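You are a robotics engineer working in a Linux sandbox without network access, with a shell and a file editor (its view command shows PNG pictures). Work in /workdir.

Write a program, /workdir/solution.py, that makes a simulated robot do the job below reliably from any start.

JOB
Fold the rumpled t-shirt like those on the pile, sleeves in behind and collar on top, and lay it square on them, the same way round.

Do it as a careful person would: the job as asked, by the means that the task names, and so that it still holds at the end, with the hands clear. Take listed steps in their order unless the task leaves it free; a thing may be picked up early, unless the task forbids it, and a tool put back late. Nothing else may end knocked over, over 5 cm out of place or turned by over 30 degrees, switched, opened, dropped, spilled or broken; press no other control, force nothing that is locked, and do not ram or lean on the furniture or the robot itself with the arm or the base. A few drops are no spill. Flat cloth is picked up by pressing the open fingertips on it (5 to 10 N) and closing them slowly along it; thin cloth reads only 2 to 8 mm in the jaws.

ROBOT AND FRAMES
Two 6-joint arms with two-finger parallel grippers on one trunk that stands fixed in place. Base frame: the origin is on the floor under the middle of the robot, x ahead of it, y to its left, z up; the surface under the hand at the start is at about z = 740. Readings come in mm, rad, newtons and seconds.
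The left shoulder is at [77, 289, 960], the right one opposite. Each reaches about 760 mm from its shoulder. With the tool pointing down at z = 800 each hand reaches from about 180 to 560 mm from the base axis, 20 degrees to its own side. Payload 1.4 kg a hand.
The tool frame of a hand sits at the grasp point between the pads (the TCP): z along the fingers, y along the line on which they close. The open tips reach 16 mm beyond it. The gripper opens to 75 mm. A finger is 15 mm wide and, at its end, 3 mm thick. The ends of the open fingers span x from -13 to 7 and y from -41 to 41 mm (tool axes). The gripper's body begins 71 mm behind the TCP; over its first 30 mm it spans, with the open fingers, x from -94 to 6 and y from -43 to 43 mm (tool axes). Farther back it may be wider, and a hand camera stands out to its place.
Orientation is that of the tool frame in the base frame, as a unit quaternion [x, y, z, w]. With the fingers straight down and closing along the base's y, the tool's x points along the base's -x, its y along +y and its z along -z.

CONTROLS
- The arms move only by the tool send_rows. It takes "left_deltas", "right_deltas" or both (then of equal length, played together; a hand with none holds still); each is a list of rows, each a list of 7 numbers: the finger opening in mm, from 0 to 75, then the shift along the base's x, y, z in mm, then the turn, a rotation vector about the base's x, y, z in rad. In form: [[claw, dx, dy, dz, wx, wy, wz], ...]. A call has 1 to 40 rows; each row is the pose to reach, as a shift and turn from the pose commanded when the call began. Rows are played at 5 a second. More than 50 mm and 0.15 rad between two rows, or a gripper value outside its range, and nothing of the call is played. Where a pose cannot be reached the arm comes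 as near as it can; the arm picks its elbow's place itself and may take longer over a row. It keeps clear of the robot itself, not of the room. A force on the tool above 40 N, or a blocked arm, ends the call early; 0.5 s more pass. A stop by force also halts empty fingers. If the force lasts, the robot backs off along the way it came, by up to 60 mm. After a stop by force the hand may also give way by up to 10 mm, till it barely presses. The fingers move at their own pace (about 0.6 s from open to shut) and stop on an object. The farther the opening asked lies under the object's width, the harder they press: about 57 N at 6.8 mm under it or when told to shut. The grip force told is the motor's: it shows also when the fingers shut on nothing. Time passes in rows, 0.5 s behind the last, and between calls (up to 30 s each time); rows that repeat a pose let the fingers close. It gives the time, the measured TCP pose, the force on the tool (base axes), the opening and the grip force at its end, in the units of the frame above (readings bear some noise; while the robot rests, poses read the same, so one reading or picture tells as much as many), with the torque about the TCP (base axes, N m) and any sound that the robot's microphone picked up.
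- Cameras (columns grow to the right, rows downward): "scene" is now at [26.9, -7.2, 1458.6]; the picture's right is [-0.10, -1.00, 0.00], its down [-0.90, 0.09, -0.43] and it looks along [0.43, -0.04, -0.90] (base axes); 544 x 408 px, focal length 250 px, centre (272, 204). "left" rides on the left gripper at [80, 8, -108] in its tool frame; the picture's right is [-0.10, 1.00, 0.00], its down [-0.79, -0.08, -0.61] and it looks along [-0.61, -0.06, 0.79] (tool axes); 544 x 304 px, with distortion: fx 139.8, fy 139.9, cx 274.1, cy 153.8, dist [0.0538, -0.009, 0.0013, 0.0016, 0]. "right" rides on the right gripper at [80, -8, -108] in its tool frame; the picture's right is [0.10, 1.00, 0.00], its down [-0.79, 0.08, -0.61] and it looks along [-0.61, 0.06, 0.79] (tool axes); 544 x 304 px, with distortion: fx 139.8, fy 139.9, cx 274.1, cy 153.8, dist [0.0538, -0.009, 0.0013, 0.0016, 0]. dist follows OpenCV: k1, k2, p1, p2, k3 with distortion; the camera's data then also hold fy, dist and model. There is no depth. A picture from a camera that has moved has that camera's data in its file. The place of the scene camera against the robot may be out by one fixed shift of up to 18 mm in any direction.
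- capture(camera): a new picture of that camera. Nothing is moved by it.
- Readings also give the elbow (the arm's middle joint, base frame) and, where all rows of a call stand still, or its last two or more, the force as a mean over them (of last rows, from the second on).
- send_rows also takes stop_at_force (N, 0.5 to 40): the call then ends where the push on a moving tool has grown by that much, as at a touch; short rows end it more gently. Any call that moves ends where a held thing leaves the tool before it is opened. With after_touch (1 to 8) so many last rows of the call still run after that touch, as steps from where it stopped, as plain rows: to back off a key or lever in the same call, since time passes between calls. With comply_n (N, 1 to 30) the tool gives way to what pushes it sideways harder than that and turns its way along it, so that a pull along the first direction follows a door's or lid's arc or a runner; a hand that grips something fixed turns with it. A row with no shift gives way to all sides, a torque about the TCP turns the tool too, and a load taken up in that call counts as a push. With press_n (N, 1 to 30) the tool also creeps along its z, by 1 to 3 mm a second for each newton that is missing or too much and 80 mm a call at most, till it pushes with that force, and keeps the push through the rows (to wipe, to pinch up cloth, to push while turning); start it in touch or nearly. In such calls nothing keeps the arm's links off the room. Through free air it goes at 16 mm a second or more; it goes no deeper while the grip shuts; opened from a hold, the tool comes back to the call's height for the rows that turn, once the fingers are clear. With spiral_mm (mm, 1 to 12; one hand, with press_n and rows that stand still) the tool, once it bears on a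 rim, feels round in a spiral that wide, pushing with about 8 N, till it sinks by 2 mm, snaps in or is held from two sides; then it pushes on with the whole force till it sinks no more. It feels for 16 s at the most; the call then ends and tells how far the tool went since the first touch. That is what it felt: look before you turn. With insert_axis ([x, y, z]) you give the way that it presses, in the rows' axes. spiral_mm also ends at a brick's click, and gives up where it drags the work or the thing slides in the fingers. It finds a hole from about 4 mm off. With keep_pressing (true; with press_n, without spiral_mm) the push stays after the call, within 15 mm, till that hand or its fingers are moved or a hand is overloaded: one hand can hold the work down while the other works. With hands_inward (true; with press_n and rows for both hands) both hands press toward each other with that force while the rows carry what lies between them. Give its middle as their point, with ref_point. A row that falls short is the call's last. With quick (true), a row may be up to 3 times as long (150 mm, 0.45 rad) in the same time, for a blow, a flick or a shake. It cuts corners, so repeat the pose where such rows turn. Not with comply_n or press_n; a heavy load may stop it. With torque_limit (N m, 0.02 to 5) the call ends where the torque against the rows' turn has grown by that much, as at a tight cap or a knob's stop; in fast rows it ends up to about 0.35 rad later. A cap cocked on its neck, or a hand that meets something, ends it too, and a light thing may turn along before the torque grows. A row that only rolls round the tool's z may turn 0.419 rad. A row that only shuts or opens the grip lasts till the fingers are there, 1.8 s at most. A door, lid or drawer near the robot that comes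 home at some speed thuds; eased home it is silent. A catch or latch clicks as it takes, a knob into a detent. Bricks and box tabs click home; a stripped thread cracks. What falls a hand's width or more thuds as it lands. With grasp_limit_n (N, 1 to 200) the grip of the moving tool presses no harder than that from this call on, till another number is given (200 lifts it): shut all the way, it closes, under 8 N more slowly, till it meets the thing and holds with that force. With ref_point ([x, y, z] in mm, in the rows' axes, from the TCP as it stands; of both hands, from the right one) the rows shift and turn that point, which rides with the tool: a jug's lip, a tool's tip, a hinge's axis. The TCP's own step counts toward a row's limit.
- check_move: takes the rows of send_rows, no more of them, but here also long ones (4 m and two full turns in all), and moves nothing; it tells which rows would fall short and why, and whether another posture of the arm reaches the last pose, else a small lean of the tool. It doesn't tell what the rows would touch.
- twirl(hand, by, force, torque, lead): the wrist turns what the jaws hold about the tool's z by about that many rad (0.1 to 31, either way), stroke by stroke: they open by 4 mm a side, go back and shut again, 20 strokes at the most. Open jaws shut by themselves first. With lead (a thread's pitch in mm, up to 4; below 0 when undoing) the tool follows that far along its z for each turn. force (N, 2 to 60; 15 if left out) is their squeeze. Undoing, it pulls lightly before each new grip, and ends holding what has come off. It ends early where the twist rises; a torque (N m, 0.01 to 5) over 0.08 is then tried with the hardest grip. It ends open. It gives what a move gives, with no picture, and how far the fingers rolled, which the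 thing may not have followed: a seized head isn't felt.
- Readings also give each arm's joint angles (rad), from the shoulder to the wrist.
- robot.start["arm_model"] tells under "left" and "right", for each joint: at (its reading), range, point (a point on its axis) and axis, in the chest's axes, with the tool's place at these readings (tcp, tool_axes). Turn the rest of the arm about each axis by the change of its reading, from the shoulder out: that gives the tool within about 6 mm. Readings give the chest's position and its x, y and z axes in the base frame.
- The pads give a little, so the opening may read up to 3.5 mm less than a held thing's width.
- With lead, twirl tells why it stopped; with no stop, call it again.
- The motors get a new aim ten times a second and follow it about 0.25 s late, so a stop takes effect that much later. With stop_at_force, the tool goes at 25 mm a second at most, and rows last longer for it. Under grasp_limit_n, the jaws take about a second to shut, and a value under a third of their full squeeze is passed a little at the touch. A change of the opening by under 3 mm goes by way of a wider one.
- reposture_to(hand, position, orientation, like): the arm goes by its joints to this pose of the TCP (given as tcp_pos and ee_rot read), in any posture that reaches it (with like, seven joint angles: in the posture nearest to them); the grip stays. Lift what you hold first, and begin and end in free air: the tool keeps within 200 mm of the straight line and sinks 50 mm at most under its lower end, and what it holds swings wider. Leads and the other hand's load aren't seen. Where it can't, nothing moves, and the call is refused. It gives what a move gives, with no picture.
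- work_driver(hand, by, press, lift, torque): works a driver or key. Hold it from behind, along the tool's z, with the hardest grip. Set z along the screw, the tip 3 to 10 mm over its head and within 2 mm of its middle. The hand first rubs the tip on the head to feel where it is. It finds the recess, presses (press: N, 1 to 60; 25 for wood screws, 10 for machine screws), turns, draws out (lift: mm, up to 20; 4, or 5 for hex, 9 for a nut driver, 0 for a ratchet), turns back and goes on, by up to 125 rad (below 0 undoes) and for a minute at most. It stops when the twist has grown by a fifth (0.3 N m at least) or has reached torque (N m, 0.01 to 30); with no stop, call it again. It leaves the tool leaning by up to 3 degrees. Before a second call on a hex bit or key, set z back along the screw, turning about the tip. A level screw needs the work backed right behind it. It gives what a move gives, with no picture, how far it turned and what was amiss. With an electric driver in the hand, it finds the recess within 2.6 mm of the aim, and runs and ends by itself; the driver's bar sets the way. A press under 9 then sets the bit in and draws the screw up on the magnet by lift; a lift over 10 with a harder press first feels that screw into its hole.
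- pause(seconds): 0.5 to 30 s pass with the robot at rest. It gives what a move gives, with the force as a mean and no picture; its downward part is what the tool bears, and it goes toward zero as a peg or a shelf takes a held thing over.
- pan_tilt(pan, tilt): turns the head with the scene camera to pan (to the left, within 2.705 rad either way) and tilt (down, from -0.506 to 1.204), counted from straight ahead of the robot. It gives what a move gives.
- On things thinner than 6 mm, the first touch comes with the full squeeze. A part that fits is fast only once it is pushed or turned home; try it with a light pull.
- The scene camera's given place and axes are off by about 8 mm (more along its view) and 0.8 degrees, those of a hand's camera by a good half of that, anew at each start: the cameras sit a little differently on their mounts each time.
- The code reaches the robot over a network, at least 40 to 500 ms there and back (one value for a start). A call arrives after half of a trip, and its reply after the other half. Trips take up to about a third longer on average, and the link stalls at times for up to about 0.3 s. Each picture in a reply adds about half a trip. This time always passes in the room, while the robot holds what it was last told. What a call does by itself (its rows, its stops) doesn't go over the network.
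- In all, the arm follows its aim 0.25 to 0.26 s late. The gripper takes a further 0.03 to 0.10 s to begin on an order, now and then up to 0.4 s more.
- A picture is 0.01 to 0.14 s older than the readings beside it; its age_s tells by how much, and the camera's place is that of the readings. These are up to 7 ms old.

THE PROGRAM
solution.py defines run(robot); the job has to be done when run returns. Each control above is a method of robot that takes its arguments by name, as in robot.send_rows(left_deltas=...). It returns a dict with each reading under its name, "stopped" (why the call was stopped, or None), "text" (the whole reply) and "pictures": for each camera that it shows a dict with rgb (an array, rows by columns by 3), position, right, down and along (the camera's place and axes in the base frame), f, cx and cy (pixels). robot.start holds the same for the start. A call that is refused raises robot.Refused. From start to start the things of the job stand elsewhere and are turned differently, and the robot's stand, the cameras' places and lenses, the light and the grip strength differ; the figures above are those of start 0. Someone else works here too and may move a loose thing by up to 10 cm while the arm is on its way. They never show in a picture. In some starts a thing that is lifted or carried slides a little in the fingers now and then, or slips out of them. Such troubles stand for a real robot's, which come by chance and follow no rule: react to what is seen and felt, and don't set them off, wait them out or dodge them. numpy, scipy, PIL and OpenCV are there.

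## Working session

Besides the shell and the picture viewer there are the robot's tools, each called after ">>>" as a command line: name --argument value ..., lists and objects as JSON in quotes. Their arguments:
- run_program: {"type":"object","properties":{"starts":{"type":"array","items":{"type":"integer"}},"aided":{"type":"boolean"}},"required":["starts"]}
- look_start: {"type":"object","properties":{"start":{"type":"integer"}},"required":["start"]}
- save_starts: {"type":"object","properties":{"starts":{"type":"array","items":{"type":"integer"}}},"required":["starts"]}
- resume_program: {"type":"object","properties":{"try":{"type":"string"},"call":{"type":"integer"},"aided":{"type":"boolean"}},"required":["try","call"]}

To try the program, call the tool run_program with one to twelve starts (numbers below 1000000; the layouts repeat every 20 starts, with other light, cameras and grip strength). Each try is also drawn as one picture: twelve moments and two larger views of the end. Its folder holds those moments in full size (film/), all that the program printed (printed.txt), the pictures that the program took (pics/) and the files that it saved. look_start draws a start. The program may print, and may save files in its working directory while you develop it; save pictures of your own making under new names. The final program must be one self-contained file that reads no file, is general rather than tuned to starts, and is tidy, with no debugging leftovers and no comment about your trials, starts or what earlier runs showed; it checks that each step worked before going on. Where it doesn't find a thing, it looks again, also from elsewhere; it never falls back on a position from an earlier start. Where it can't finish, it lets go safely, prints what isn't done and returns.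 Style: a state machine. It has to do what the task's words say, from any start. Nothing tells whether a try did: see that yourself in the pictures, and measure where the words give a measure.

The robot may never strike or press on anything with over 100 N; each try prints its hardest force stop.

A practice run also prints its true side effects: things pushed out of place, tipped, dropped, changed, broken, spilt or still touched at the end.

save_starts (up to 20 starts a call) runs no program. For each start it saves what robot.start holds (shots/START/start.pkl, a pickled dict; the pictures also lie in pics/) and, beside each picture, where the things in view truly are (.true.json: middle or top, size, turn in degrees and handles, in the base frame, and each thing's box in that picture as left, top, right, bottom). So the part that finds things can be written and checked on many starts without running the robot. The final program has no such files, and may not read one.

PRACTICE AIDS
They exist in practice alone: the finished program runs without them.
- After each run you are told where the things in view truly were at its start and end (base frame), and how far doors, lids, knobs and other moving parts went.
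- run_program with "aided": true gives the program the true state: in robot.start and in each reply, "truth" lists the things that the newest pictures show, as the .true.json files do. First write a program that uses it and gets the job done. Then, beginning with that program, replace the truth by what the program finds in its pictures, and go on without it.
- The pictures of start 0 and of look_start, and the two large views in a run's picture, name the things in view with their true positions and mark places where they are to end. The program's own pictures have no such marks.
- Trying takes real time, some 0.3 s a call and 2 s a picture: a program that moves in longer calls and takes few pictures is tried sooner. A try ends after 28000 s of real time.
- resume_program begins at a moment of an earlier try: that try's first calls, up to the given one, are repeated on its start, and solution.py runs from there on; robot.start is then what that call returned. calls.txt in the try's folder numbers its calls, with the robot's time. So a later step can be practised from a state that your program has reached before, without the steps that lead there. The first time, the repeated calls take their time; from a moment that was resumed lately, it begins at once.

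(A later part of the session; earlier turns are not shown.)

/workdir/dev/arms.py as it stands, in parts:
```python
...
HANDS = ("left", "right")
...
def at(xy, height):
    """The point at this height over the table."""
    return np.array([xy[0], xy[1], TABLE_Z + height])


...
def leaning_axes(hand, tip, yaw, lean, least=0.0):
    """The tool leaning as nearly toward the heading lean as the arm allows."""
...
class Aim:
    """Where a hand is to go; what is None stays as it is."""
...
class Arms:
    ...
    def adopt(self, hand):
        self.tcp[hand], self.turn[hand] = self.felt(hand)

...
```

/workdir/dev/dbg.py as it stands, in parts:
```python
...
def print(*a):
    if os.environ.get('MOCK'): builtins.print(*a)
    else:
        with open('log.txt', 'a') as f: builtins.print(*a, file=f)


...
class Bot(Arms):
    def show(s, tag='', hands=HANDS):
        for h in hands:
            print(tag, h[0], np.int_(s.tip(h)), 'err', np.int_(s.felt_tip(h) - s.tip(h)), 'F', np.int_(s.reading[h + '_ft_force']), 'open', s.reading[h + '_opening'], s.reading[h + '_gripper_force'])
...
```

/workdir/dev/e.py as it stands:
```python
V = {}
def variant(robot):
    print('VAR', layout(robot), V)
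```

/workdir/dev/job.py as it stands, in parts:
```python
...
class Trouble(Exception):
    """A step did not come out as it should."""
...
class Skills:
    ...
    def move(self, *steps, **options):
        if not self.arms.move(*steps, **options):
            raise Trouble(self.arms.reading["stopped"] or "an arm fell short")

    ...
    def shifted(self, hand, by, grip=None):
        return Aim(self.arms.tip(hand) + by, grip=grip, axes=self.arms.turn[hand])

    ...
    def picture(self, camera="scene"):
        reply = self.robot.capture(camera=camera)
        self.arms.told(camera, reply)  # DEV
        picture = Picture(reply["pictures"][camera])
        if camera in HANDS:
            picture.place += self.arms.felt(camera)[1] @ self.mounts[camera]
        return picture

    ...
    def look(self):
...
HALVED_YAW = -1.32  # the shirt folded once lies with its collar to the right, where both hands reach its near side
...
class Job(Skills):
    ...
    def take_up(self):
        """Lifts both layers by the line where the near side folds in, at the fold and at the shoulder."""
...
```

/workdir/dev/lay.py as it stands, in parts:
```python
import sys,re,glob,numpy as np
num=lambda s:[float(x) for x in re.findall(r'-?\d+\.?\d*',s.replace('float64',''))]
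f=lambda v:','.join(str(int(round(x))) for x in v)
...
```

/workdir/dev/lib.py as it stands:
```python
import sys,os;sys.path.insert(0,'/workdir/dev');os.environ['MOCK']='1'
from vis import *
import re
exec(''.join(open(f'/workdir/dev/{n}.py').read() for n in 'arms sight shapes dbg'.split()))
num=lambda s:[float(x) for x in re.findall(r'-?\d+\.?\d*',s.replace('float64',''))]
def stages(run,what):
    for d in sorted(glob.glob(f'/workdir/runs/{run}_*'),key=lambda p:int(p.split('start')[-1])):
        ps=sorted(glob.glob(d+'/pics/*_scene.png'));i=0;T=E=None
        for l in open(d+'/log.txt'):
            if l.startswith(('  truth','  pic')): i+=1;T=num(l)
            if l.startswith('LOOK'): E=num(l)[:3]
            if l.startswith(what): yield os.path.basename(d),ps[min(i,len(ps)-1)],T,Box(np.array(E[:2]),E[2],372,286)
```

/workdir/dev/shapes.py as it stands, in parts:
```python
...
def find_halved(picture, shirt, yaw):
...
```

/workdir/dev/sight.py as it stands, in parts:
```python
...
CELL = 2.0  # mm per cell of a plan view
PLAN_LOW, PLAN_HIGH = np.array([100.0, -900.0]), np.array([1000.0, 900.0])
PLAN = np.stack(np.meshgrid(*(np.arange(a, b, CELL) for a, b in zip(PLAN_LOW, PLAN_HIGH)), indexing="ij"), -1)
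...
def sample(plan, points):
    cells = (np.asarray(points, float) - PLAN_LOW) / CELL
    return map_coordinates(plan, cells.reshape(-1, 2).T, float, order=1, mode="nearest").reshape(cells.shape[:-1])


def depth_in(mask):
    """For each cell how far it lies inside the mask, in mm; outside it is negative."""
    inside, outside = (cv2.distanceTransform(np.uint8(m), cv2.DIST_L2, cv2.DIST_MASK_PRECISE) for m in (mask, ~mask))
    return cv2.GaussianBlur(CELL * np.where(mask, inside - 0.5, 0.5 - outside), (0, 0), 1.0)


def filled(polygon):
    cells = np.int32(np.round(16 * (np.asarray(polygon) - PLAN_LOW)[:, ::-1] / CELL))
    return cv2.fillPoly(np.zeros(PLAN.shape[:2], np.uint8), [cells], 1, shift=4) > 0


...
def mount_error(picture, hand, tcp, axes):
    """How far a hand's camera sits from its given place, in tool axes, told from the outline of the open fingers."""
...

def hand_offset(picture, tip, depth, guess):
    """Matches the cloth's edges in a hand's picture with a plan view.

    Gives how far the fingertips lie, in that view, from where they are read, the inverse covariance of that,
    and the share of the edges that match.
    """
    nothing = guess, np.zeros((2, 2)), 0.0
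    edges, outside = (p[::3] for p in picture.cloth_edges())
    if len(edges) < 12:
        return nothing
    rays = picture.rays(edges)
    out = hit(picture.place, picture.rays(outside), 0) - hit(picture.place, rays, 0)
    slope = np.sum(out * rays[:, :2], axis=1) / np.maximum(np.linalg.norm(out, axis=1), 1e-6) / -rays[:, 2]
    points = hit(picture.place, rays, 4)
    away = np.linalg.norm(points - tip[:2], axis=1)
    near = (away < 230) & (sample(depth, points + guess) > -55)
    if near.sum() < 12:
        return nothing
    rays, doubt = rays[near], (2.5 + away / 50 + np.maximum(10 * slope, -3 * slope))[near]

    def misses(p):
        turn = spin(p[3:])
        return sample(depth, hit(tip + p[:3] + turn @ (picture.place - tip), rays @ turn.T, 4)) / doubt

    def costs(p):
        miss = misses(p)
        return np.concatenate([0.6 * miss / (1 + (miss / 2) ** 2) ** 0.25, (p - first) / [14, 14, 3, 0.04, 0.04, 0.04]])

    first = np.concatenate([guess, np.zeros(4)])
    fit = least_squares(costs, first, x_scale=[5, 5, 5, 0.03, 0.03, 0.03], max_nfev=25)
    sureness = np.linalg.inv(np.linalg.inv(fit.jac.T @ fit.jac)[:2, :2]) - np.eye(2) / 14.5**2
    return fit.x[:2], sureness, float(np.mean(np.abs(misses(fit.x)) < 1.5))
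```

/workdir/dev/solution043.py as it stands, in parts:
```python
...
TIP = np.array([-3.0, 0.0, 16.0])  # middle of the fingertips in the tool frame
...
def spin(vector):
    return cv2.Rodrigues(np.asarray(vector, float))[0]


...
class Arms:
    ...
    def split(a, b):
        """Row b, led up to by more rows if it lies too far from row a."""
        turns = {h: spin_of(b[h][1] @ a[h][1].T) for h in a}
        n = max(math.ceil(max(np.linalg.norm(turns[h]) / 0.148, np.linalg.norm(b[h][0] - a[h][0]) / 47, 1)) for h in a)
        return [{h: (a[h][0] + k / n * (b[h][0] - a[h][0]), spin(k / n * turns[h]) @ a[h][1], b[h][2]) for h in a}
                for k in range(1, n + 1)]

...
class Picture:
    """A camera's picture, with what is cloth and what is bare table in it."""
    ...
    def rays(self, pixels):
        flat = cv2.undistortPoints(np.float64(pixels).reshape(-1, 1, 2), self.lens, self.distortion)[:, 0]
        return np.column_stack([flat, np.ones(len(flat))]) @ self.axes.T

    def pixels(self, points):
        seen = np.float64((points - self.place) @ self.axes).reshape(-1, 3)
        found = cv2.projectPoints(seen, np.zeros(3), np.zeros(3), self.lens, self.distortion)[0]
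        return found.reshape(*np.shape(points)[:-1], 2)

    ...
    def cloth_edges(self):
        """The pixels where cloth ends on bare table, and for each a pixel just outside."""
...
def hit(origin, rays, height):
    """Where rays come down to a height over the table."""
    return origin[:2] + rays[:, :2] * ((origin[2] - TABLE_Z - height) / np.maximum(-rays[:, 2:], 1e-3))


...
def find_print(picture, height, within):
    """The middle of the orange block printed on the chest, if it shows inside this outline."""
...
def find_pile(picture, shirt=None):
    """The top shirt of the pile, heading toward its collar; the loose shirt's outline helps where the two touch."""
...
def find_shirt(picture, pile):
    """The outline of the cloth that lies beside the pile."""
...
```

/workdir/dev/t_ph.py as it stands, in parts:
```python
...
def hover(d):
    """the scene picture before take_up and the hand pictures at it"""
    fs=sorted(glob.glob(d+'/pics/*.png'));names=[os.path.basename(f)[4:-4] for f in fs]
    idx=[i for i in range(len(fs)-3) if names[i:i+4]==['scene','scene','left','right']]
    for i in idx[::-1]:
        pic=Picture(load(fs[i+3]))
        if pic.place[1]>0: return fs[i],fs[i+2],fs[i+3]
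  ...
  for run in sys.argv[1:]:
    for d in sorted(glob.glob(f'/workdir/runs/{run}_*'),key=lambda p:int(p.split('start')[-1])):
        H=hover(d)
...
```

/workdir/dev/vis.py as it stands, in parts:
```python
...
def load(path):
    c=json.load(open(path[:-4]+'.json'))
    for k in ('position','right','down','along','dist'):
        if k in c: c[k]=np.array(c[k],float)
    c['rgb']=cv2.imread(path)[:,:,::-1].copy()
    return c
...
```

```bash
cd /workdir; cat > dev/x.py <<'EOF'


class X(Job):
    def shut_on_cloth(self, hands, press):
        self.picture('right')
        self.arms.move({"rows": 10, **{hand: Aim() for hand in hands}}, press_n=press, insert_axis=[0, 0, -1], keep_pressing=True)
        self.arms.show('pressed'); self.picture('right'); self.picture()
        for hand in hands: self.arms.adopt(hand)
        self.arms.move({"rows": 2, **{hand: Aim() for hand in hands}}, {"rows": 8, **{hand: Aim(grip=0) for hand in hands}}, press_n=press, insert_axis=[0, 0, -1])
        for hand in hands: self.arms.adopt(hand)
        self.picture('right'); self.picture()
        self.arms.show('closed')
        self.arms.move({h: self.shifted(h, [0, 0, 70]) for h in HANDS}, speed=90)
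        self.arms.show('up'); self.picture('right'); self.picture('left'); self.picture()
        raise Trouble('end')


def run(robot):
    job = X(robot)
    job.offsets.get = lambda hand, point: np.array(OFF[hand])
    job.mounts = MOUNTS
    job.look()
    job.halved = find_halved(job.view, job.shirt, HALVED_YAW)
    try: experiment(job)
    except Trouble as t: print(t)


def experiment(job):
    tip = at([470, -110], 65)
    job.move({"right": Aim(at([440, -130], 150), 1.6, 75)}, {"right": Aim(tip, axes=leaning_axes("right", tip, 1.75, 1.75, 0.55))})
    job.picture('right')
    job.move({"right": Aim(at([400, -130], 170), 0.5, 75)})
    job.take_up()
EOF
cat > dev/mkx.sh <<'EOF'
cd /workdir; (cat dev/arms.py dev/sight.py dev/shapes.py dev/dbg.py dev/e.py dev/job.py dev/$1.py; python3 - $2 <<'P'
import sys,re
o={}
for l in open(f'runs/{sys.argv[1]}/log.txt'):
    if l.startswith('  reg'): o[{'l':'left','r':'right'}[l[6]]]=[float(x) for x in re.findall(r'-?\d+\.?\d*',l)][:2]
    if l.startswith('mounts'): print('MOUNTS =',l[7:].replace('array','np.array'))
print('OFF =',o)
P
) > solution.py; python3 -m py_compile solution.py; tail -1 solution.py; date
EOF
sh dev/mkx.sh x 042_start150
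```

```text
OFF = {'left': [15.7, 11.5], 'right': [7.6, 3.9]}
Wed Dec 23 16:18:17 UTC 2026
```

>>> resume_program --try "042_start150" --call 51 --aided true

```text
start 150: the program ran to its end; ended at 146 s after 22 calls; force stops 0; side effects: shirt pile was pushed out of place; picture: runs/044_start150/film.png
truly, at the start (base frame, mm): blue t-shirt middle [377.0, 112.0, 753.0], its own corners (two of the hem, then the upper outer ends) [[596.0, 245.0, 742.0], [569.0, -192.0, 742.0], [218.0, 16.0, 741.0], [270.0, 23.0, 751.0]], the middle of its top edge [253.0, 269.0, 747.0], 45% lying open; folded blue t-shirt middle [419.0, -412.0, 769.0], turned -96.0 degrees; folded blue t-shirt middle [423.0, -425.0, 749.0], turned -99.0 degrees
truly, at the end (base frame, mm): blue t-shirt middle [481.0, 176.0, 750.0], its own corners (two of the hem, then the upper outer ends) [[714.0, 112.0, 742.0], [293.0, -19.0, 750.0], [318.0, 33.0, 749.0], [659.0, 185.0, 745.0]], the middle of its top edge [548.0, 1.0, 743.0], 42% lying open; folded blue t-shirt middle [482.0, -349.0, 749.0], turned -154.0 degrees; folded blue t-shirt middle [492.0, -347.0, 769.0], turned -155.0 degrees
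```

```bash
cd /workdir; cut -c1-200 runs/044_start150/log.txt | grep -v PILE; cat > dev/all.py <<'EOF'
import sys,glob,cv2,numpy as np,os
d=glob.glob(f'/workdir/runs/{sys.argv[1]}_*')[0];out=[]
for f in sorted(glob.glob(d+'/pics/*.png'))[int(sys.argv[2]) if len(sys.argv)>2 else 0:]:
    im=cv2.imread(f)
    if 'scene' in f: im=cv2.resize(im[110:290,70:392],(544,304),interpolation=cv2.INTER_CUBIC)
    else: im=im[::-1,::-1].copy()
    cv2.putText(im,os.path.basename(f),(5,20),0,0.6,(0,0,255),2);out.append(im)
out+=[out[0]*0]*(-len(out)%3)
cv2.imwrite('/workdir/view/rp.png',np.vstack([np.hstack(out[i:i+3]) for i in range(0,len(out),3)]))
EOF
python3 dev/all.py 044 3
```

```text
park l [ 230  560 1009] err [ 1  3 -1] F [ 0 -1 -3] open 72.7 0.1
park r [ 230 -560 1009] err [ 1 -4  0] F [ 0  0 -1] open 75.0 0.2
  truth [[727, 118, 742], [287, -17, 744], [316, 35, 748], [670, 190, 745]] neck [562, 4, 746] top 791.0 corners [[741, 120, 742], [622, 394, 760], [229, 236, 756], [287, -17, 744]] centre [489.0, 178
LOOK [ 497.  -331.1] -1.12 t 121.8
halved [465.6 347.5] -1.22 stray 0.7 print 154 collar [372.7  -5.5] 0 0
  truth [[727, 118, 742], [287, -17, 744], [316, 35, 748], [670, 190, 745]] neck [562, 4, 746] top 791.0 corners [[741, 120, 742], [622, 394, 760], [229, 236, 756], [287, -17, 744]] centre [489.0, 178
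  moved 0.0
  reg l [15.7 11.5] [19.8  9.3] 0.89
  reg r [7.6 3.9] [ 2.7 -6.3] 0.73
press l [332 270 755] err [3 1 0] F [-1  0  1] open 63.7 0.0
press r [409  36 755] err [ 3 -3  1] F [-1 -2  1] open 75.0 0.2
pressed l [332 270 755] err [  4  -4 -11] F [-1  3 18] open 66.3 0.1
pressed r [409  36 755] err [ 3 -1 -5] F [ 2 -1 13] open 74.8 0.1
  truth [[727, 118, 742], [288, -18, 744], [316, 34, 748], [670, 190, 745]] neck [562, 4, 746] top 790.0 corners [[741, 120, 742], [621, 394, 760], [232, 237, 757], [288, -18, 744]] centre [489.0, 178
  CAMLOW left 768 [336.7 266.2 743.5]
  NOTE ['stopped in row 9 (left hand): the held thing left the tool; the commanded pose is now the measured one']
  NOTE stopped in row 9 (left hand): the held thing left the tool; the commanded pose is now the measured one
stop l [337 261 744] err [0 0 0] F [1 1 5] open 8.2 0.6
stop r [421  45 750] err [0 0 0] F [0 0 4] open 9.2 4.6
  truth [[714, 112, 742], [310, -19, 752], [330, 33, 750], [659, 185, 745]] neck [544, 1, 743] top 782.0 corners [[727, 112, 745], [612, 392, 759], [252, 249, 754], [310, -19, 752]] centre [483.0, 176
closed l [337 261 744] err [0 0 0] F [1 1 5] open 8.2 0.6
closed r [421  45 750] err [0 0 0] F [0 0 4] open 9.2 4.6
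  CAMLOW left 782 [337.6 261.1 814.3]
up l [337 261 814] err [ 4  0 -2] F [-1  0 -1] open 66.0 0.0
up r [421  45 820] err [ 1  0 -6] F [ 1  0 -2] open 75.0 0.1
  truth [[714, 112, 742], [293, -19, 750], [318, 33, 749], [659, 185, 745]] neck [548, 1, 743] top 782.0 corners [[727, 113, 745], [612, 392, 758], [237, 241, 749], [293, -19, 750]] centre [481.0, 176
end
```

View /workdir/view/rp.png

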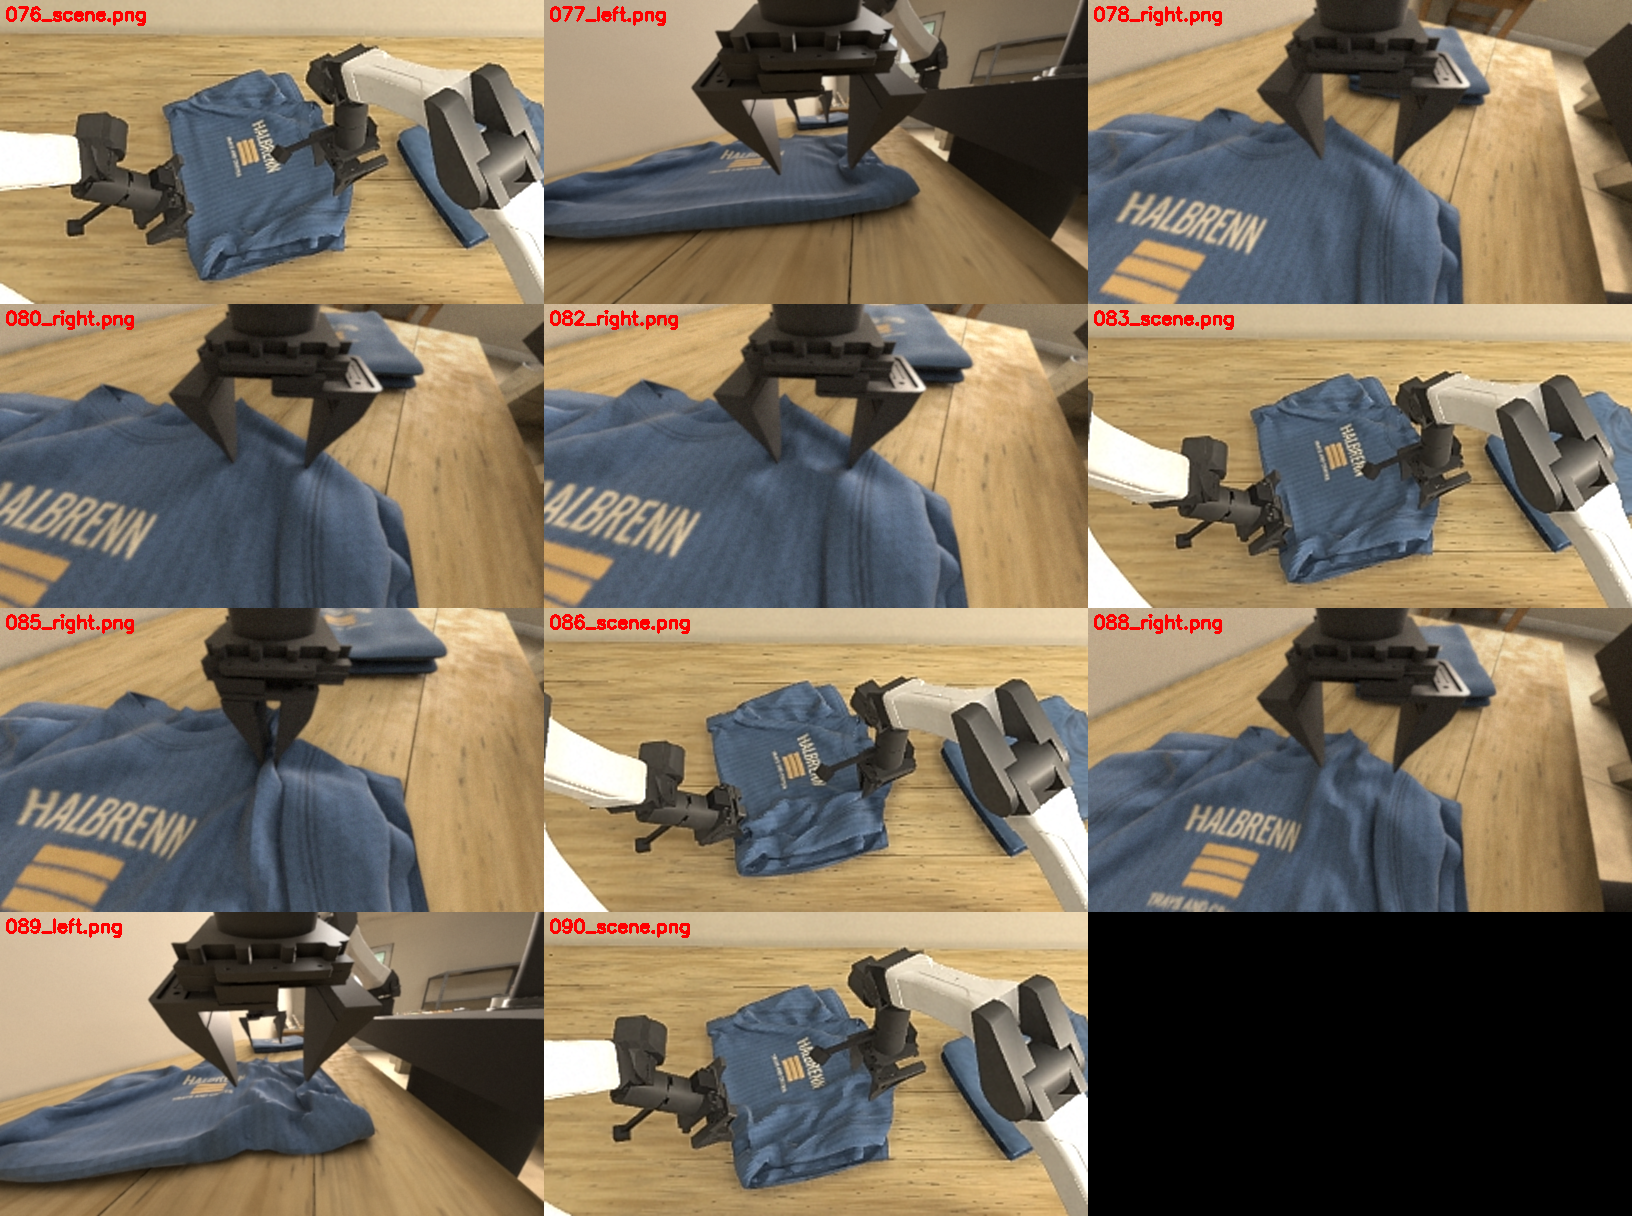

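```bash
cd /workdir; ls runs/044_start150/pics/*.png | head -4; python3 - <<'EOF'
import cv2,glob
f=sorted(glob.glob('/workdir/runs/044_start150/pics/*_right.png'))
print(f)
im=cv2.imread([x for x in f if int(x.split('/')[-1][:3])<76][-1])[::-1,::-1]
cv2.imwrite('/workdir/view/rp.png',cv2.resize(im,None,fx=2.5,fy=2.5,interpolation=cv2.INTER_CUBIC))
EOF
```

```text
runs/044_start150/pics/067_scene.png
runs/044_start150/pics/070_scene.png
runs/044_start150/pics/072_right.png
runs/044_start150/pics/076_scene.png
['/workdir/runs/044_start150/pics/072_right.png', '/workdir/runs/044_start150/pics/078_right.png', '/workdir/runs/044_start150/pics/080_right.png', '/workdir/runs/044_start150/pics/082_right.png', '/workdir/runs/044_start150/pics/085_right.png', '/workdir/runs/044_start150/pics/088_right.png']
```

View /workdir/view/rp.png

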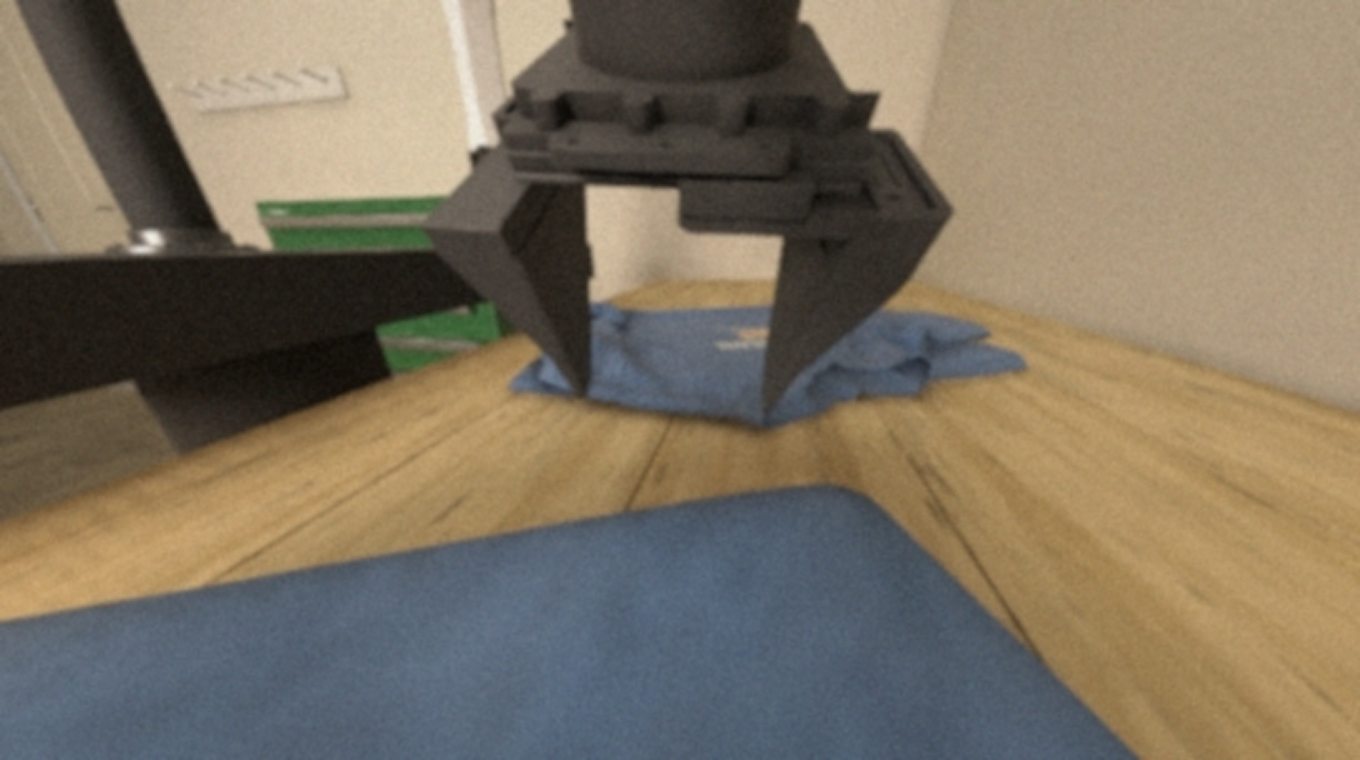

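```bash
cd /workdir/dev; cat > t_rp3.py <<'EOF'
from lib import *
d='/workdir/runs/044_start150/pics/'
X,Y=np.meshgrid(np.arange(960,160,-1.5),np.arange(450,-350,-1.5),indexing='ij');P=np.dstack([X,Y,X*0+744])
row=[];view=Picture(load(d+'070_scene.png'));shirt=find_shirt(view,find_pile(view));mid=find_print(view,8,shirt)
CAM=np.array([[0.10,1.0,0.0],[-0.79,0.08,-0.61],[-0.61,0.06,0.79]]).T;u,_,v=np.linalg.svd(CAM);CAM=u@v
px2=lambda p:np.int32(np.column_stack([(450-p[:,1])/1.5,(960-p[:,0])/1.5]))
for p in ('070_scene','072_right','078_right','080_right','082_right','085_right'):
    pic=Picture(load(d+p+'.png'))
    if 'right' in p: pic.place+=pic.axes@CAM.T@[6.5,0,-2]+[7.6,3.9,0]
    px=np.float32(pic.pixels(P));S=(P-pic.place)@pic.axes;px[(S[...,2]<20)|(np.hypot(S[...,0],S[...,1])>2.1*S[...,2])]=-1
    im=cv2.remap(pic.rgb[...,::-1].copy(),px,None,cv2.INTER_LINEAR);cv2.putText(im,p,(5,20),0,0.6,(0,0,255),2)
    cv2.polylines(im,[px2(shirt)],True,(0,255,0));cv2.circle(im,px2(mid[None])[0],4,(0,0,255))
    if 'right' in p:
        for q in px2(hit(pic.place,pic.rays(pic.cloth_edges()[0][::3]),4)): cv2.circle(im,q,1,(0,0,255))
    row.append(im)
cv2.imwrite('/workdir/view/rp.png',np.vstack([np.hstack(row[:3]),np.hstack(row[3:])]))
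EOF
python3 t_rp3.py
```

```text
(no output)
```

View /workdir/view/rp.png

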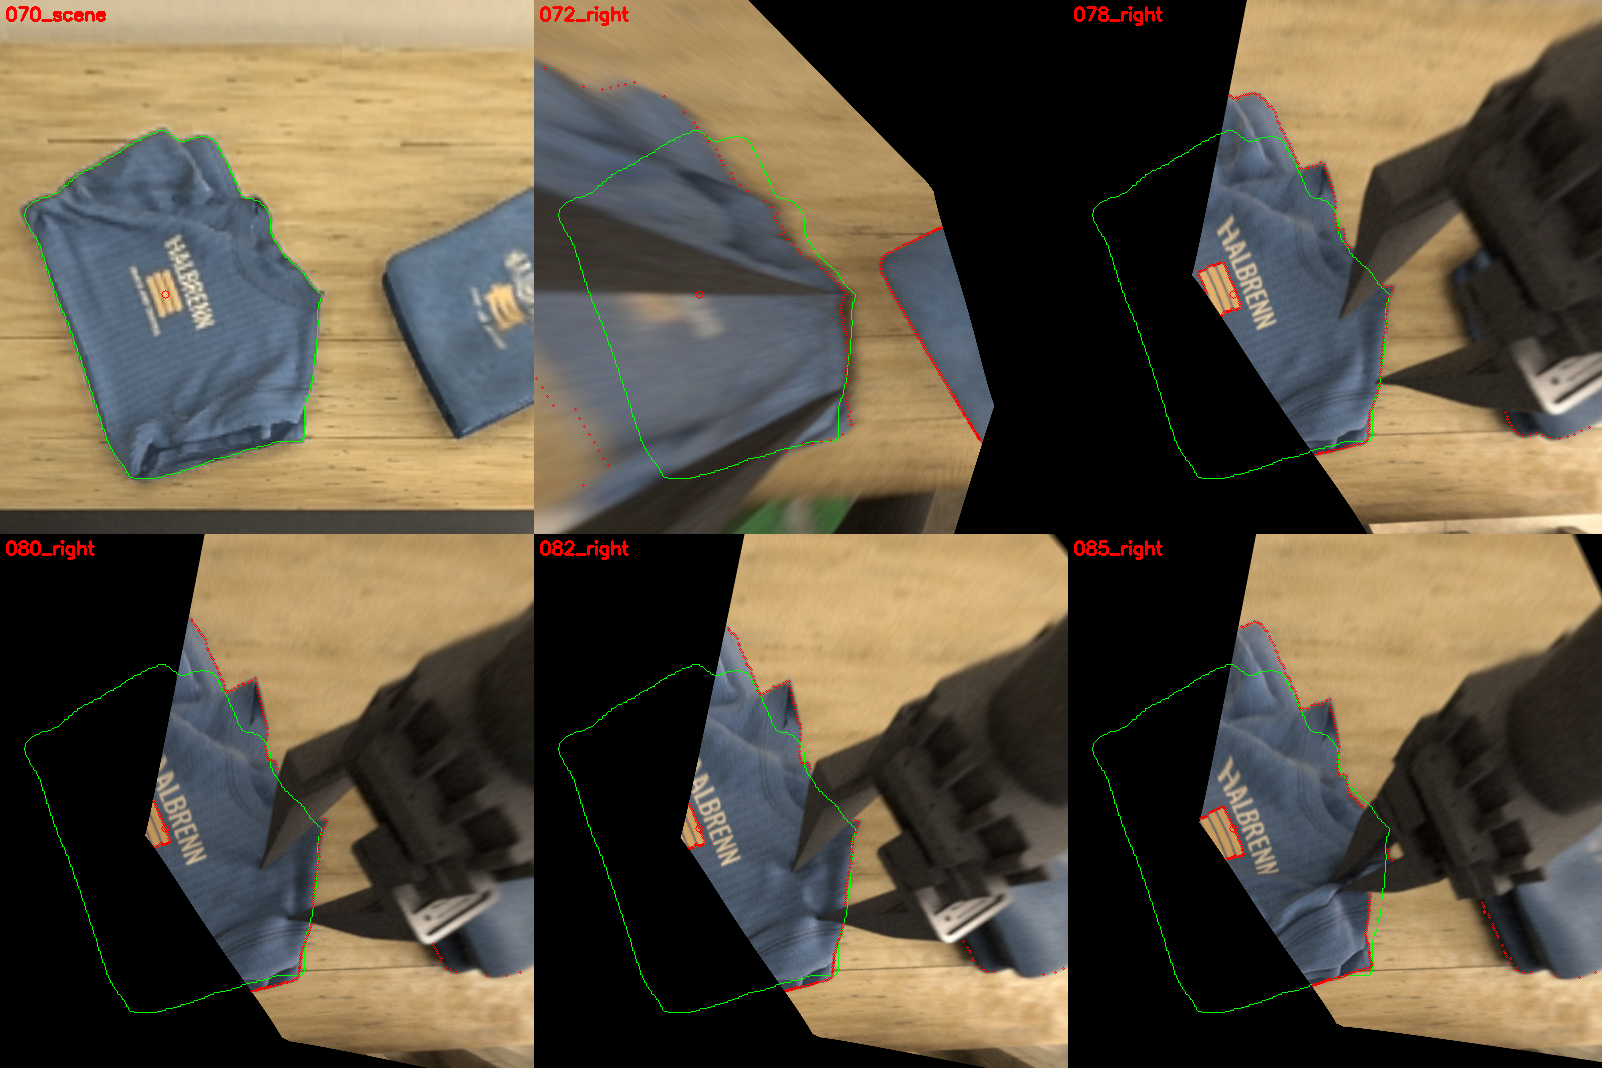

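```bash
cd /workdir/dev; cat > t_tilt.py <<'EOF'
from t_ph import *
src=open('/workdir/dev/sight.py').read();src=src[src.index('def hand_offset'):]
exec(src.replace('def hand_offset','def ho').replace('return fit.x[:2], sureness','return fit.x, np.linalg.inv(fit.jac.T @ fit.jac)').replace('away < 230','away < 480').replace('0.04, 0.04, 0.04','0.06, 0.06, 0.06').replace('14, 14, 3,','14, 14, 6,').replace('(sample(depth, points + guess) > -55)','(sample(depth, points + guess) > -55 - np.maximum(points[:,0]-600,0))&(sample(depth, points + guess) < 60)'))
CAM=np.array([[0.10,1.0,0.0],[-0.79,0.08,-0.61],[-0.61,0.06,0.79]]).T;u,_,v=np.linalg.svd(CAM);CAM=u@v
rows=[]
for run in sys.argv[1:]:
  for d in sorted(glob.glob(f'/workdir/runs/{run}_*'),key=lambda p:int(p.split('start')[-1])):
    H=hover(d);ups=[];pr=[[]];M=None;g=np.zeros(2)
    if not H: continue
    if os.path.exists(d+'/log.txt'):
      for l in open(d+'/log.txt'):
        if l.startswith('mounts'): M=np.array(num(l)[3:6])
        if l.startswith('halved'): ups=[];pr=[]
        if l.startswith('  reg r'): g=np.array(num(l)[:2]);used=np.array(num(l)[2:4]) if num(l)[4]>=0.75 else g
        if l.startswith('up r'): ups.append(num(l)[9])
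        if l.startswith('closed r'): pr.append(np.int_(num(l))[[0,1,2,6,7,8]])
    else: used=g
    view=Picture(load(H[0]));shirt=find_shirt(view,find_pile(view));pic=Picture(load(H[2]));axes=pic.axes@CAM.T;tcp=pic.place-axes@[80,-8,-108];tip=tcp+axes@TIP
    if M is None: M=mount_error(pic,'right',tcp,axes)
    pic.place+=axes@M
    p,cov,m=ho(pic,tip,depth_in(filled(shirt)),g)
    if len(p)<6: continue
    true=spin(p[3:])@axes;k=int(d.split('start')[-1]);x=axes[:,0]
    rows.append((round(np.degrees(true[2,1]),1),k,'felt %5.1f sd %.1f | pitch %5.1f yaw %5.1f dz %4.1f m %.2f'%(np.degrees(axes[2,1]),np.degrees(np.sqrt(x@cov[3:,3:]@x)),np.degrees(true[2,0]),np.degrees(p[5]),p[2],m),'err',str(np.int_(p[:2]-used)),ups,str(pr[0])))
for r in sorted(rows): print(*r)
EOF
python3 t_tilt.py 035 036 037 041 042 043
```

```text
-6.6 170 felt  -2.0 sd 1.4 | pitch   3.0 yaw  -1.4 dz -2.2 m 1.00 err [  7 -20] [] []
-6.5 130 felt  -1.7 sd 1.6 | pitch   3.9 yaw  -0.7 dz -6.6 m 1.00 err [11  9] [4.3, 5.0] [412  51 747   2   0  12]
-5.3 126 felt  -1.2 sd 1.6 | pitch   3.6 yaw  -0.7 dz -4.8 m 1.00 err [24  8] [5.2] [454  56 745   6   3   3]
-5.3 150 felt  -1.8 sd 1.6 | pitch   4.3 yaw  -0.7 dz -5.4 m 1.00 err [10  5] [4.4, 5.7] [425  46 750   4   2   5]
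-4.9 119 felt  -1.5 sd 1.5 | pitch   3.9 yaw  -0.9 dz -4.3 m 0.98 err [4 0] [4.3, 5.8] [408  62 746   0  -3  12]
-4.8 140 felt  -0.7 sd 1.5 | pitch   2.6 yaw   0.7 dz -7.8 m 1.00 err [2 1] [5.7] [370  68 746   0  -4  11]
-4.6 141 felt  -1.2 sd 1.5 | pitch   3.0 yaw  -3.8 dz -5.1 m 1.00 err [12 -8] [3.4, 5.0] [410  44 744   0  -2  11]
-4.5 146 felt  -1.1 sd 1.6 | pitch   4.5 yaw   1.3 dz -4.2 m 1.00 err [ 2 -5] [5.4] [406  41 743   0  -2  13]
-4.4 159 felt  -0.4 sd 1.4 | pitch   3.3 yaw  -1.3 dz -4.1 m 1.00 err [ 6 -1] [4.1, 7.8] [417  52 746  -1  -3  12]
-4.3 115 felt  -1.3 sd 1.3 | pitch   3.3 yaw  -1.2 dz -0.9 m 1.00 err [3 1] [7.2] [365  75 747   1   0   2]
-4.3 116 felt  -1.3 sd 1.4 | pitch   3.8 yaw   0.4 dz -1.6 m 1.00 err [3 1] [5.1] [384  62 744  -1  -3  13]
-4.3 136 felt  -1.4 sd 1.4 | pitch   4.1 yaw   0.0 dz -1.7 m 1.00 err [2 0] [5.7] [392  48 744  -2  -3  11]
-4.3 156 felt  -1.1 sd 1.5 | pitch   3.7 yaw   0.7 dz -2.8 m 1.00 err [ 2 -1] [2.6, 5.0] [387  25 743   3   0  13]
-4.2 161 felt  -0.8 sd 1.5 | pitch   4.0 yaw  -3.1 dz -1.4 m 1.00 err [-10  -3] [] []
-3.8 139 felt  -1.1 sd 1.4 | pitch   3.6 yaw  -1.2 dz -3.6 m 1.00 err [ 3 -6] [4.3, 6.8] [403  38 746   1   0  12]
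-3.7 114 felt  -1.3 sd 1.4 | pitch   3.6 yaw  -1.1 dz -3.0 m 1.00 err [2 0] [7.8] [389  51 743   0  -3  12]
-3.6 165 felt  -1.2 sd 1.4 | pitch   2.7 yaw  -2.5 dz -5.8 m 1.00 err [15 10] [] []
-3.5 158 felt  -1.3 sd 1.5 | pitch   3.4 yaw  -1.2 dz -4.2 m 1.00 err [7 0] [5.2] [406  42 745   0  -2  12]
-3.5 166 felt  -1.1 sd 1.7 | pitch   4.0 yaw   0.8 dz -8.2 m 1.00 err [15 11] [] []
-3.4 125 felt  -0.9 sd 1.5 | pitch   0.3 yaw  -2.6 dz -11.4 m 0.92 err [-1  0] [6.6] [375  57 746   2   0  13]
-3.4 135 felt  -1.5 sd 1.4 | pitch   3.0 yaw  -2.4 dz -2.9 m 1.00 err [9 5] [5.9] [409  55 744   2   0  12]
-3.4 147 felt  -1.1 sd 1.3 | pitch   2.4 yaw  -4.1 dz -4.0 m 1.00 err [2 0] [6.0] [374  79 746   1  -1  14]
-3.2 138 felt  -0.5 sd 1.4 | pitch   3.2 yaw  -1.7 dz -5.9 m 1.00 err [ 4 -2] [5.9] [400  43 745   2   0  13]
-3.2 142 felt  -1.8 sd 1.3 | pitch   4.0 yaw   0.4 dz -1.0 m 1.00 err [1 0] [7.7] [402  48 742  -1  -4  14]
-3.2 154 felt  -1.4 sd 1.3 | pitch   3.4 yaw   0.0 dz -0.8 m 1.00 err [1 1] [8.5] [393  50 743  -1  -3  11]
-3.1 122 felt  -1.9 sd 1.2 | pitch   4.2 yaw   1.0 dz  0.0 m 1.00 err [2 0] [7.2] [375  42 742   0  -1  12]
-3.1 145 felt  -0.8 sd 1.5 | pitch   3.3 yaw  -1.3 dz -4.9 m 1.00 err [13 -1] [6.1] [414  48 746  -3  -3  11]
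-2.9 167 felt  -1.0 sd 1.3 | pitch   2.3 yaw  -5.2 dz -4.6 m 1.00 err [25 -6] [] []
-2.7 124 felt  -1.4 sd 1.2 | pitch   3.6 yaw   0.0 dz -0.7 m 1.00 err [0 0] [7.0] [328  58 742   2   1  12]
-2.7 155 felt  -0.7 sd 1.3 | pitch   2.2 yaw  -2.3 dz -3.2 m 1.00 err [2 1] [8.6] [401  67 747   4   2   4]
-2.5 127 felt  -0.5 sd 1.4 | pitch   2.6 yaw  -5.7 dz -5.3 m 1.00 err [5 7] [7.7] [410  68 748   3   2   4]
-2.3 134 felt  -1.6 sd 1.2 | pitch   3.9 yaw  -0.9 dz -1.1 m 1.00 err [0 0] [7.0] [382  42 743   1  -2  13]
-2.0 137 felt  -1.2 sd 1.2 | pitch   3.3 yaw  -1.6 dz -1.8 m 1.00 err [0 0] [6.7] [366  42 741   0  -2  12]
-1.9 157 felt  -1.4 sd 1.1 | pitch   4.6 yaw  -0.3 dz -0.7 m 1.00 err [0 0] [6.7] [380  45 741   1   0  12]
-1.9 160 felt   0.1 sd 1.3 | pitch   2.8 yaw   2.5 dz -3.6 m 1.00 err [18  4] [] []
-1.8 148 felt  -1.5 sd 1.3 | pitch   4.3 yaw   0.1 dz -3.5 m 1.00 err [0 0] [4.7] [368  39 742  -1  -1   2]
-1.6 144 felt  -0.3 sd 1.2 | pitch   4.4 yaw  -0.5 dz -1.4 m 1.00 err [0 0] [6.5] [350  41 744  -2  -1   2]
-1.5 151 felt  -0.8 sd 1.2 | pitch   2.4 yaw  -1.7 dz -5.1 m 1.00 err [0 0] [8.0] [370  41 743   2   0  13]
-1.3 164 felt  -1.2 sd 1.1 | pitch   2.3 yaw  -0.4 dz -0.3 m 1.00 err [8 5] [] []
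-1.2 128 felt  -1.6 sd 1.2 | pitch   4.4 yaw  -1.1 dz -0.5 m 1.00 err [0 0] [5.8] [361  32 739  -3  -3  12]
-1.2 171 felt  -0.8 sd 1.3 | pitch   4.7 yaw  -0.7 dz -3.2 m 1.00 err [6 8] [] []
-1.1 131 felt  -0.5 sd 1.2 | pitch   3.4 yaw  -0.4 dz -0.9 m 1.00 err [0 0] [5.6] [397  70 744  -3  -4  10]
-1.1 152 felt  -0.8 sd 1.3 | pitch   2.9 yaw  -2.5 dz -4.1 m 1.00 err [ 0 -1] [8.2] [367  53 745   1   0  12]
-1.1 153 felt  -1.3 sd 1.5 | pitch   3.1 yaw  -1.3 dz -4.0 m 1.00 err [7 5] [5.3] [402  67 743  -2  -3  11]
-1.0 129 felt  -1.6 sd 1.2 | pitch   5.6 yaw  -0.7 dz -0.9 m 1.00 err [ 0 -2] [5.9] [379  42 742  -1  -4  13]
-1.0 132 felt  -0.8 sd 1.2 | pitch   2.4 yaw  -4.3 dz -3.3 m 1.00 err [9 1] [6.7] [396  56 744  -2  -4  11]
-0.9 162 felt  -0.0 sd 1.5 | pitch   4.1 yaw   1.9 dz -0.7 m 1.00 err [9 7] [] []
-0.6 149 felt  -1.5 sd 1.1 | pitch   4.7 yaw  -0.0 dz  0.3 m 1.00 err [0 0] [6.8] [347  41 742  -3  -4  12]
-0.4 113 felt  -0.9 sd 1.1 | pitch   4.4 yaw  -1.3 dz  0.3 m 1.00 err [1 0] [8.0] [354  71 744   0  -1  13]
-0.3 163 felt  -0.9 sd 1.1 | pitch   3.6 yaw  -0.6 dz -1.1 m 1.00 err [12  0] [] []
-0.2 143 felt  -1.2 sd 1.1 | pitch   4.6 yaw   1.0 dz -0.2 m 1.00 err [ 0 -1] [7.7] [371  39 742  -2  -4  13]
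-0.1 168 felt  -1.3 sd 1.1 | pitch   2.3 yaw  -0.7 dz -1.5 m 1.00 err [19  7] [] []
0.5 123 felt  -0.8 sd 1.0 | pitch   5.1 yaw   2.1 dz  0.8 m 1.00 err [0 0] [6.8] [353  43 742  -2  -5  14]
0.9 133 felt  -0.5 sd 1.1 | pitch   3.9 yaw  -0.8 dz -0.7 m 1.00 err [ 0 -1] [6.5] [370  60 746   2   1   3]
1.1 169 felt  -0.6 sd 1.1 | pitch   3.0 yaw   0.3 dz  1.0 m 1.00 err [0 0] [] []
```

```bash
cd /workdir; cat > dev/x.py <<'EOF'


ROLL = 0.105
_level = level_axes
def level_axes(hand, tip, yaw, least=0.0):
    axes = _level(hand, tip, yaw, least)
    return axes @ spin([-ROLL * (hand == 'right'), 0, 0])


class X(Job):
    def shake(self, d):
        self.arms.show('hang'); self.picture('right'); self.picture('left'); self.picture()
        raise Trouble('end')


def run(robot):
    job = X(robot)
    job.offsets.get = lambda hand, point: np.array(OFF[hand])
    job.mounts = MOUNTS
    job.view = Picture(robot.start['pictures']['scene']); job.pile = find_pile(job.view); job.shirt = find_shirt(job.view, job.pile)
    job.halved = find_halved(job.view, job.shirt, HALVED_YAW)
    sight = job.sight_hand
    job.sight_hand = lambda hand, *a: np.array([5.8, -5.4]) if hand == 'right' else sight(hand, *a)
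    print(level_axes('right', at([400, 40], 10), -1.3, 0.08)[2, 1])
    try: job.take_up()
    except Trouble as t: print(t)
EOF
sh dev/mkx.sh x 042_start150; MOCK=1 python3 -c "
import solution as s
print(s.level_axes('right', s.at([400, 40], 10), -1.3, 0.08)[2, 1])"
```

```text
OFF = {'left': [15.7, 11.5], 'right': [7.6, 3.9]}
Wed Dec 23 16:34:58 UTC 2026
0.10447196472137678
```

>>> resume_program --try "042_start150" --call 51 --aided true

```text
start 150: the program ran to its end; ended at 142 s after 12 calls; force stops 0; side effects: shirt pile was pushed out of place; work shirt is still touched; picture: runs/045_start150/film.png
truly, at the start (base frame, mm): blue t-shirt middle [377.0, 112.0, 753.0], its own corners (two of the hem, then the upper outer ends) [[596.0, 245.0, 742.0], [569.0, -192.0, 742.0], [218.0, 16.0, 741.0], [270.0, 23.0, 751.0]], the middle of its top edge [253.0, 269.0, 747.0], 45% lying open; folded blue t-shirt middle [419.0, -412.0, 769.0], turned -96.0 degrees; folded blue t-shirt middle [423.0, -425.0, 749.0], turned -99.0 degrees
truly, at the end (base frame, mm): blue t-shirt middle [483.0, 191.0, 1055.0], its own corners (two of the hem, then the upper outer ends) [[503.0, 89.0, 871.0], [512.0, 82.0, 1068.0], [480.0, 106.0, 1005.0], [509.0, 208.0, 757.0]], the middle of its top edge [551.0, 12.0, 1074.0], 9% lying open
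```

```bash
cd /workdir; cut -c1-200 runs/045_start150/log.txt | grep -v PILE;python3 dev/all.py 045 2
```

```text
halved [465.9 347.5] -1.22 stray 0.6 print 154 collar [372.8  -5.2] 0 0
0.10447196472137678
  truth [[727, 118, 742], [287, -17, 744], [316, 35, 748], [670, 190, 745]] neck [562, 4, 746] top 791.0 corners [[741, 120, 742], [622, 394, 760], [229, 236, 756], [287, -17, 744]] centre [489.0, 178
  moved 0.0
  reg l [15.7 11.5] [20.9  9.1] 0.87
press l [329 273 755] err [ 0  2 -1] F [0 0 1] open 65.7 0.0
press r [416  46 755] err [ 0 -2  2] F [0 0 1] open 75.0 0.1
closed l [331 265 742] err [0 0 0] F [-3 -1  8] open 3.4 58.2
closed r [417  52 749] err [0 0 0] F [-1 -3 13] open 8.8 6.4
  CAMLOW left 783 [329.7 273.7 810. ]
up l [329 273 810] err [ 8  5 -3] F [ 0  1 -2] open 3.2 57.9
up r [416  46 810] err [  2  -2 -14] F [ 0  0 -3] open 5.1 47.0
hang l [ 426  298 1230] err [ -1   9 -17] F [1 0 2] open 3.2 58.4
hang r [ 513   71 1230] err [ -1  -8 -25] F [4 4 3] open 4.9 46.5
  truth [[507, 91, 870], [512, 82, 1068], [481, 106, 1005], [511, 209, 758]] neck [555, 13, 1074] top 1241.0 corners [[568, -21, 1146], [493, 358, 935], [378, 288, 1142], [530, -10, 1185]] centre [484
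end
```

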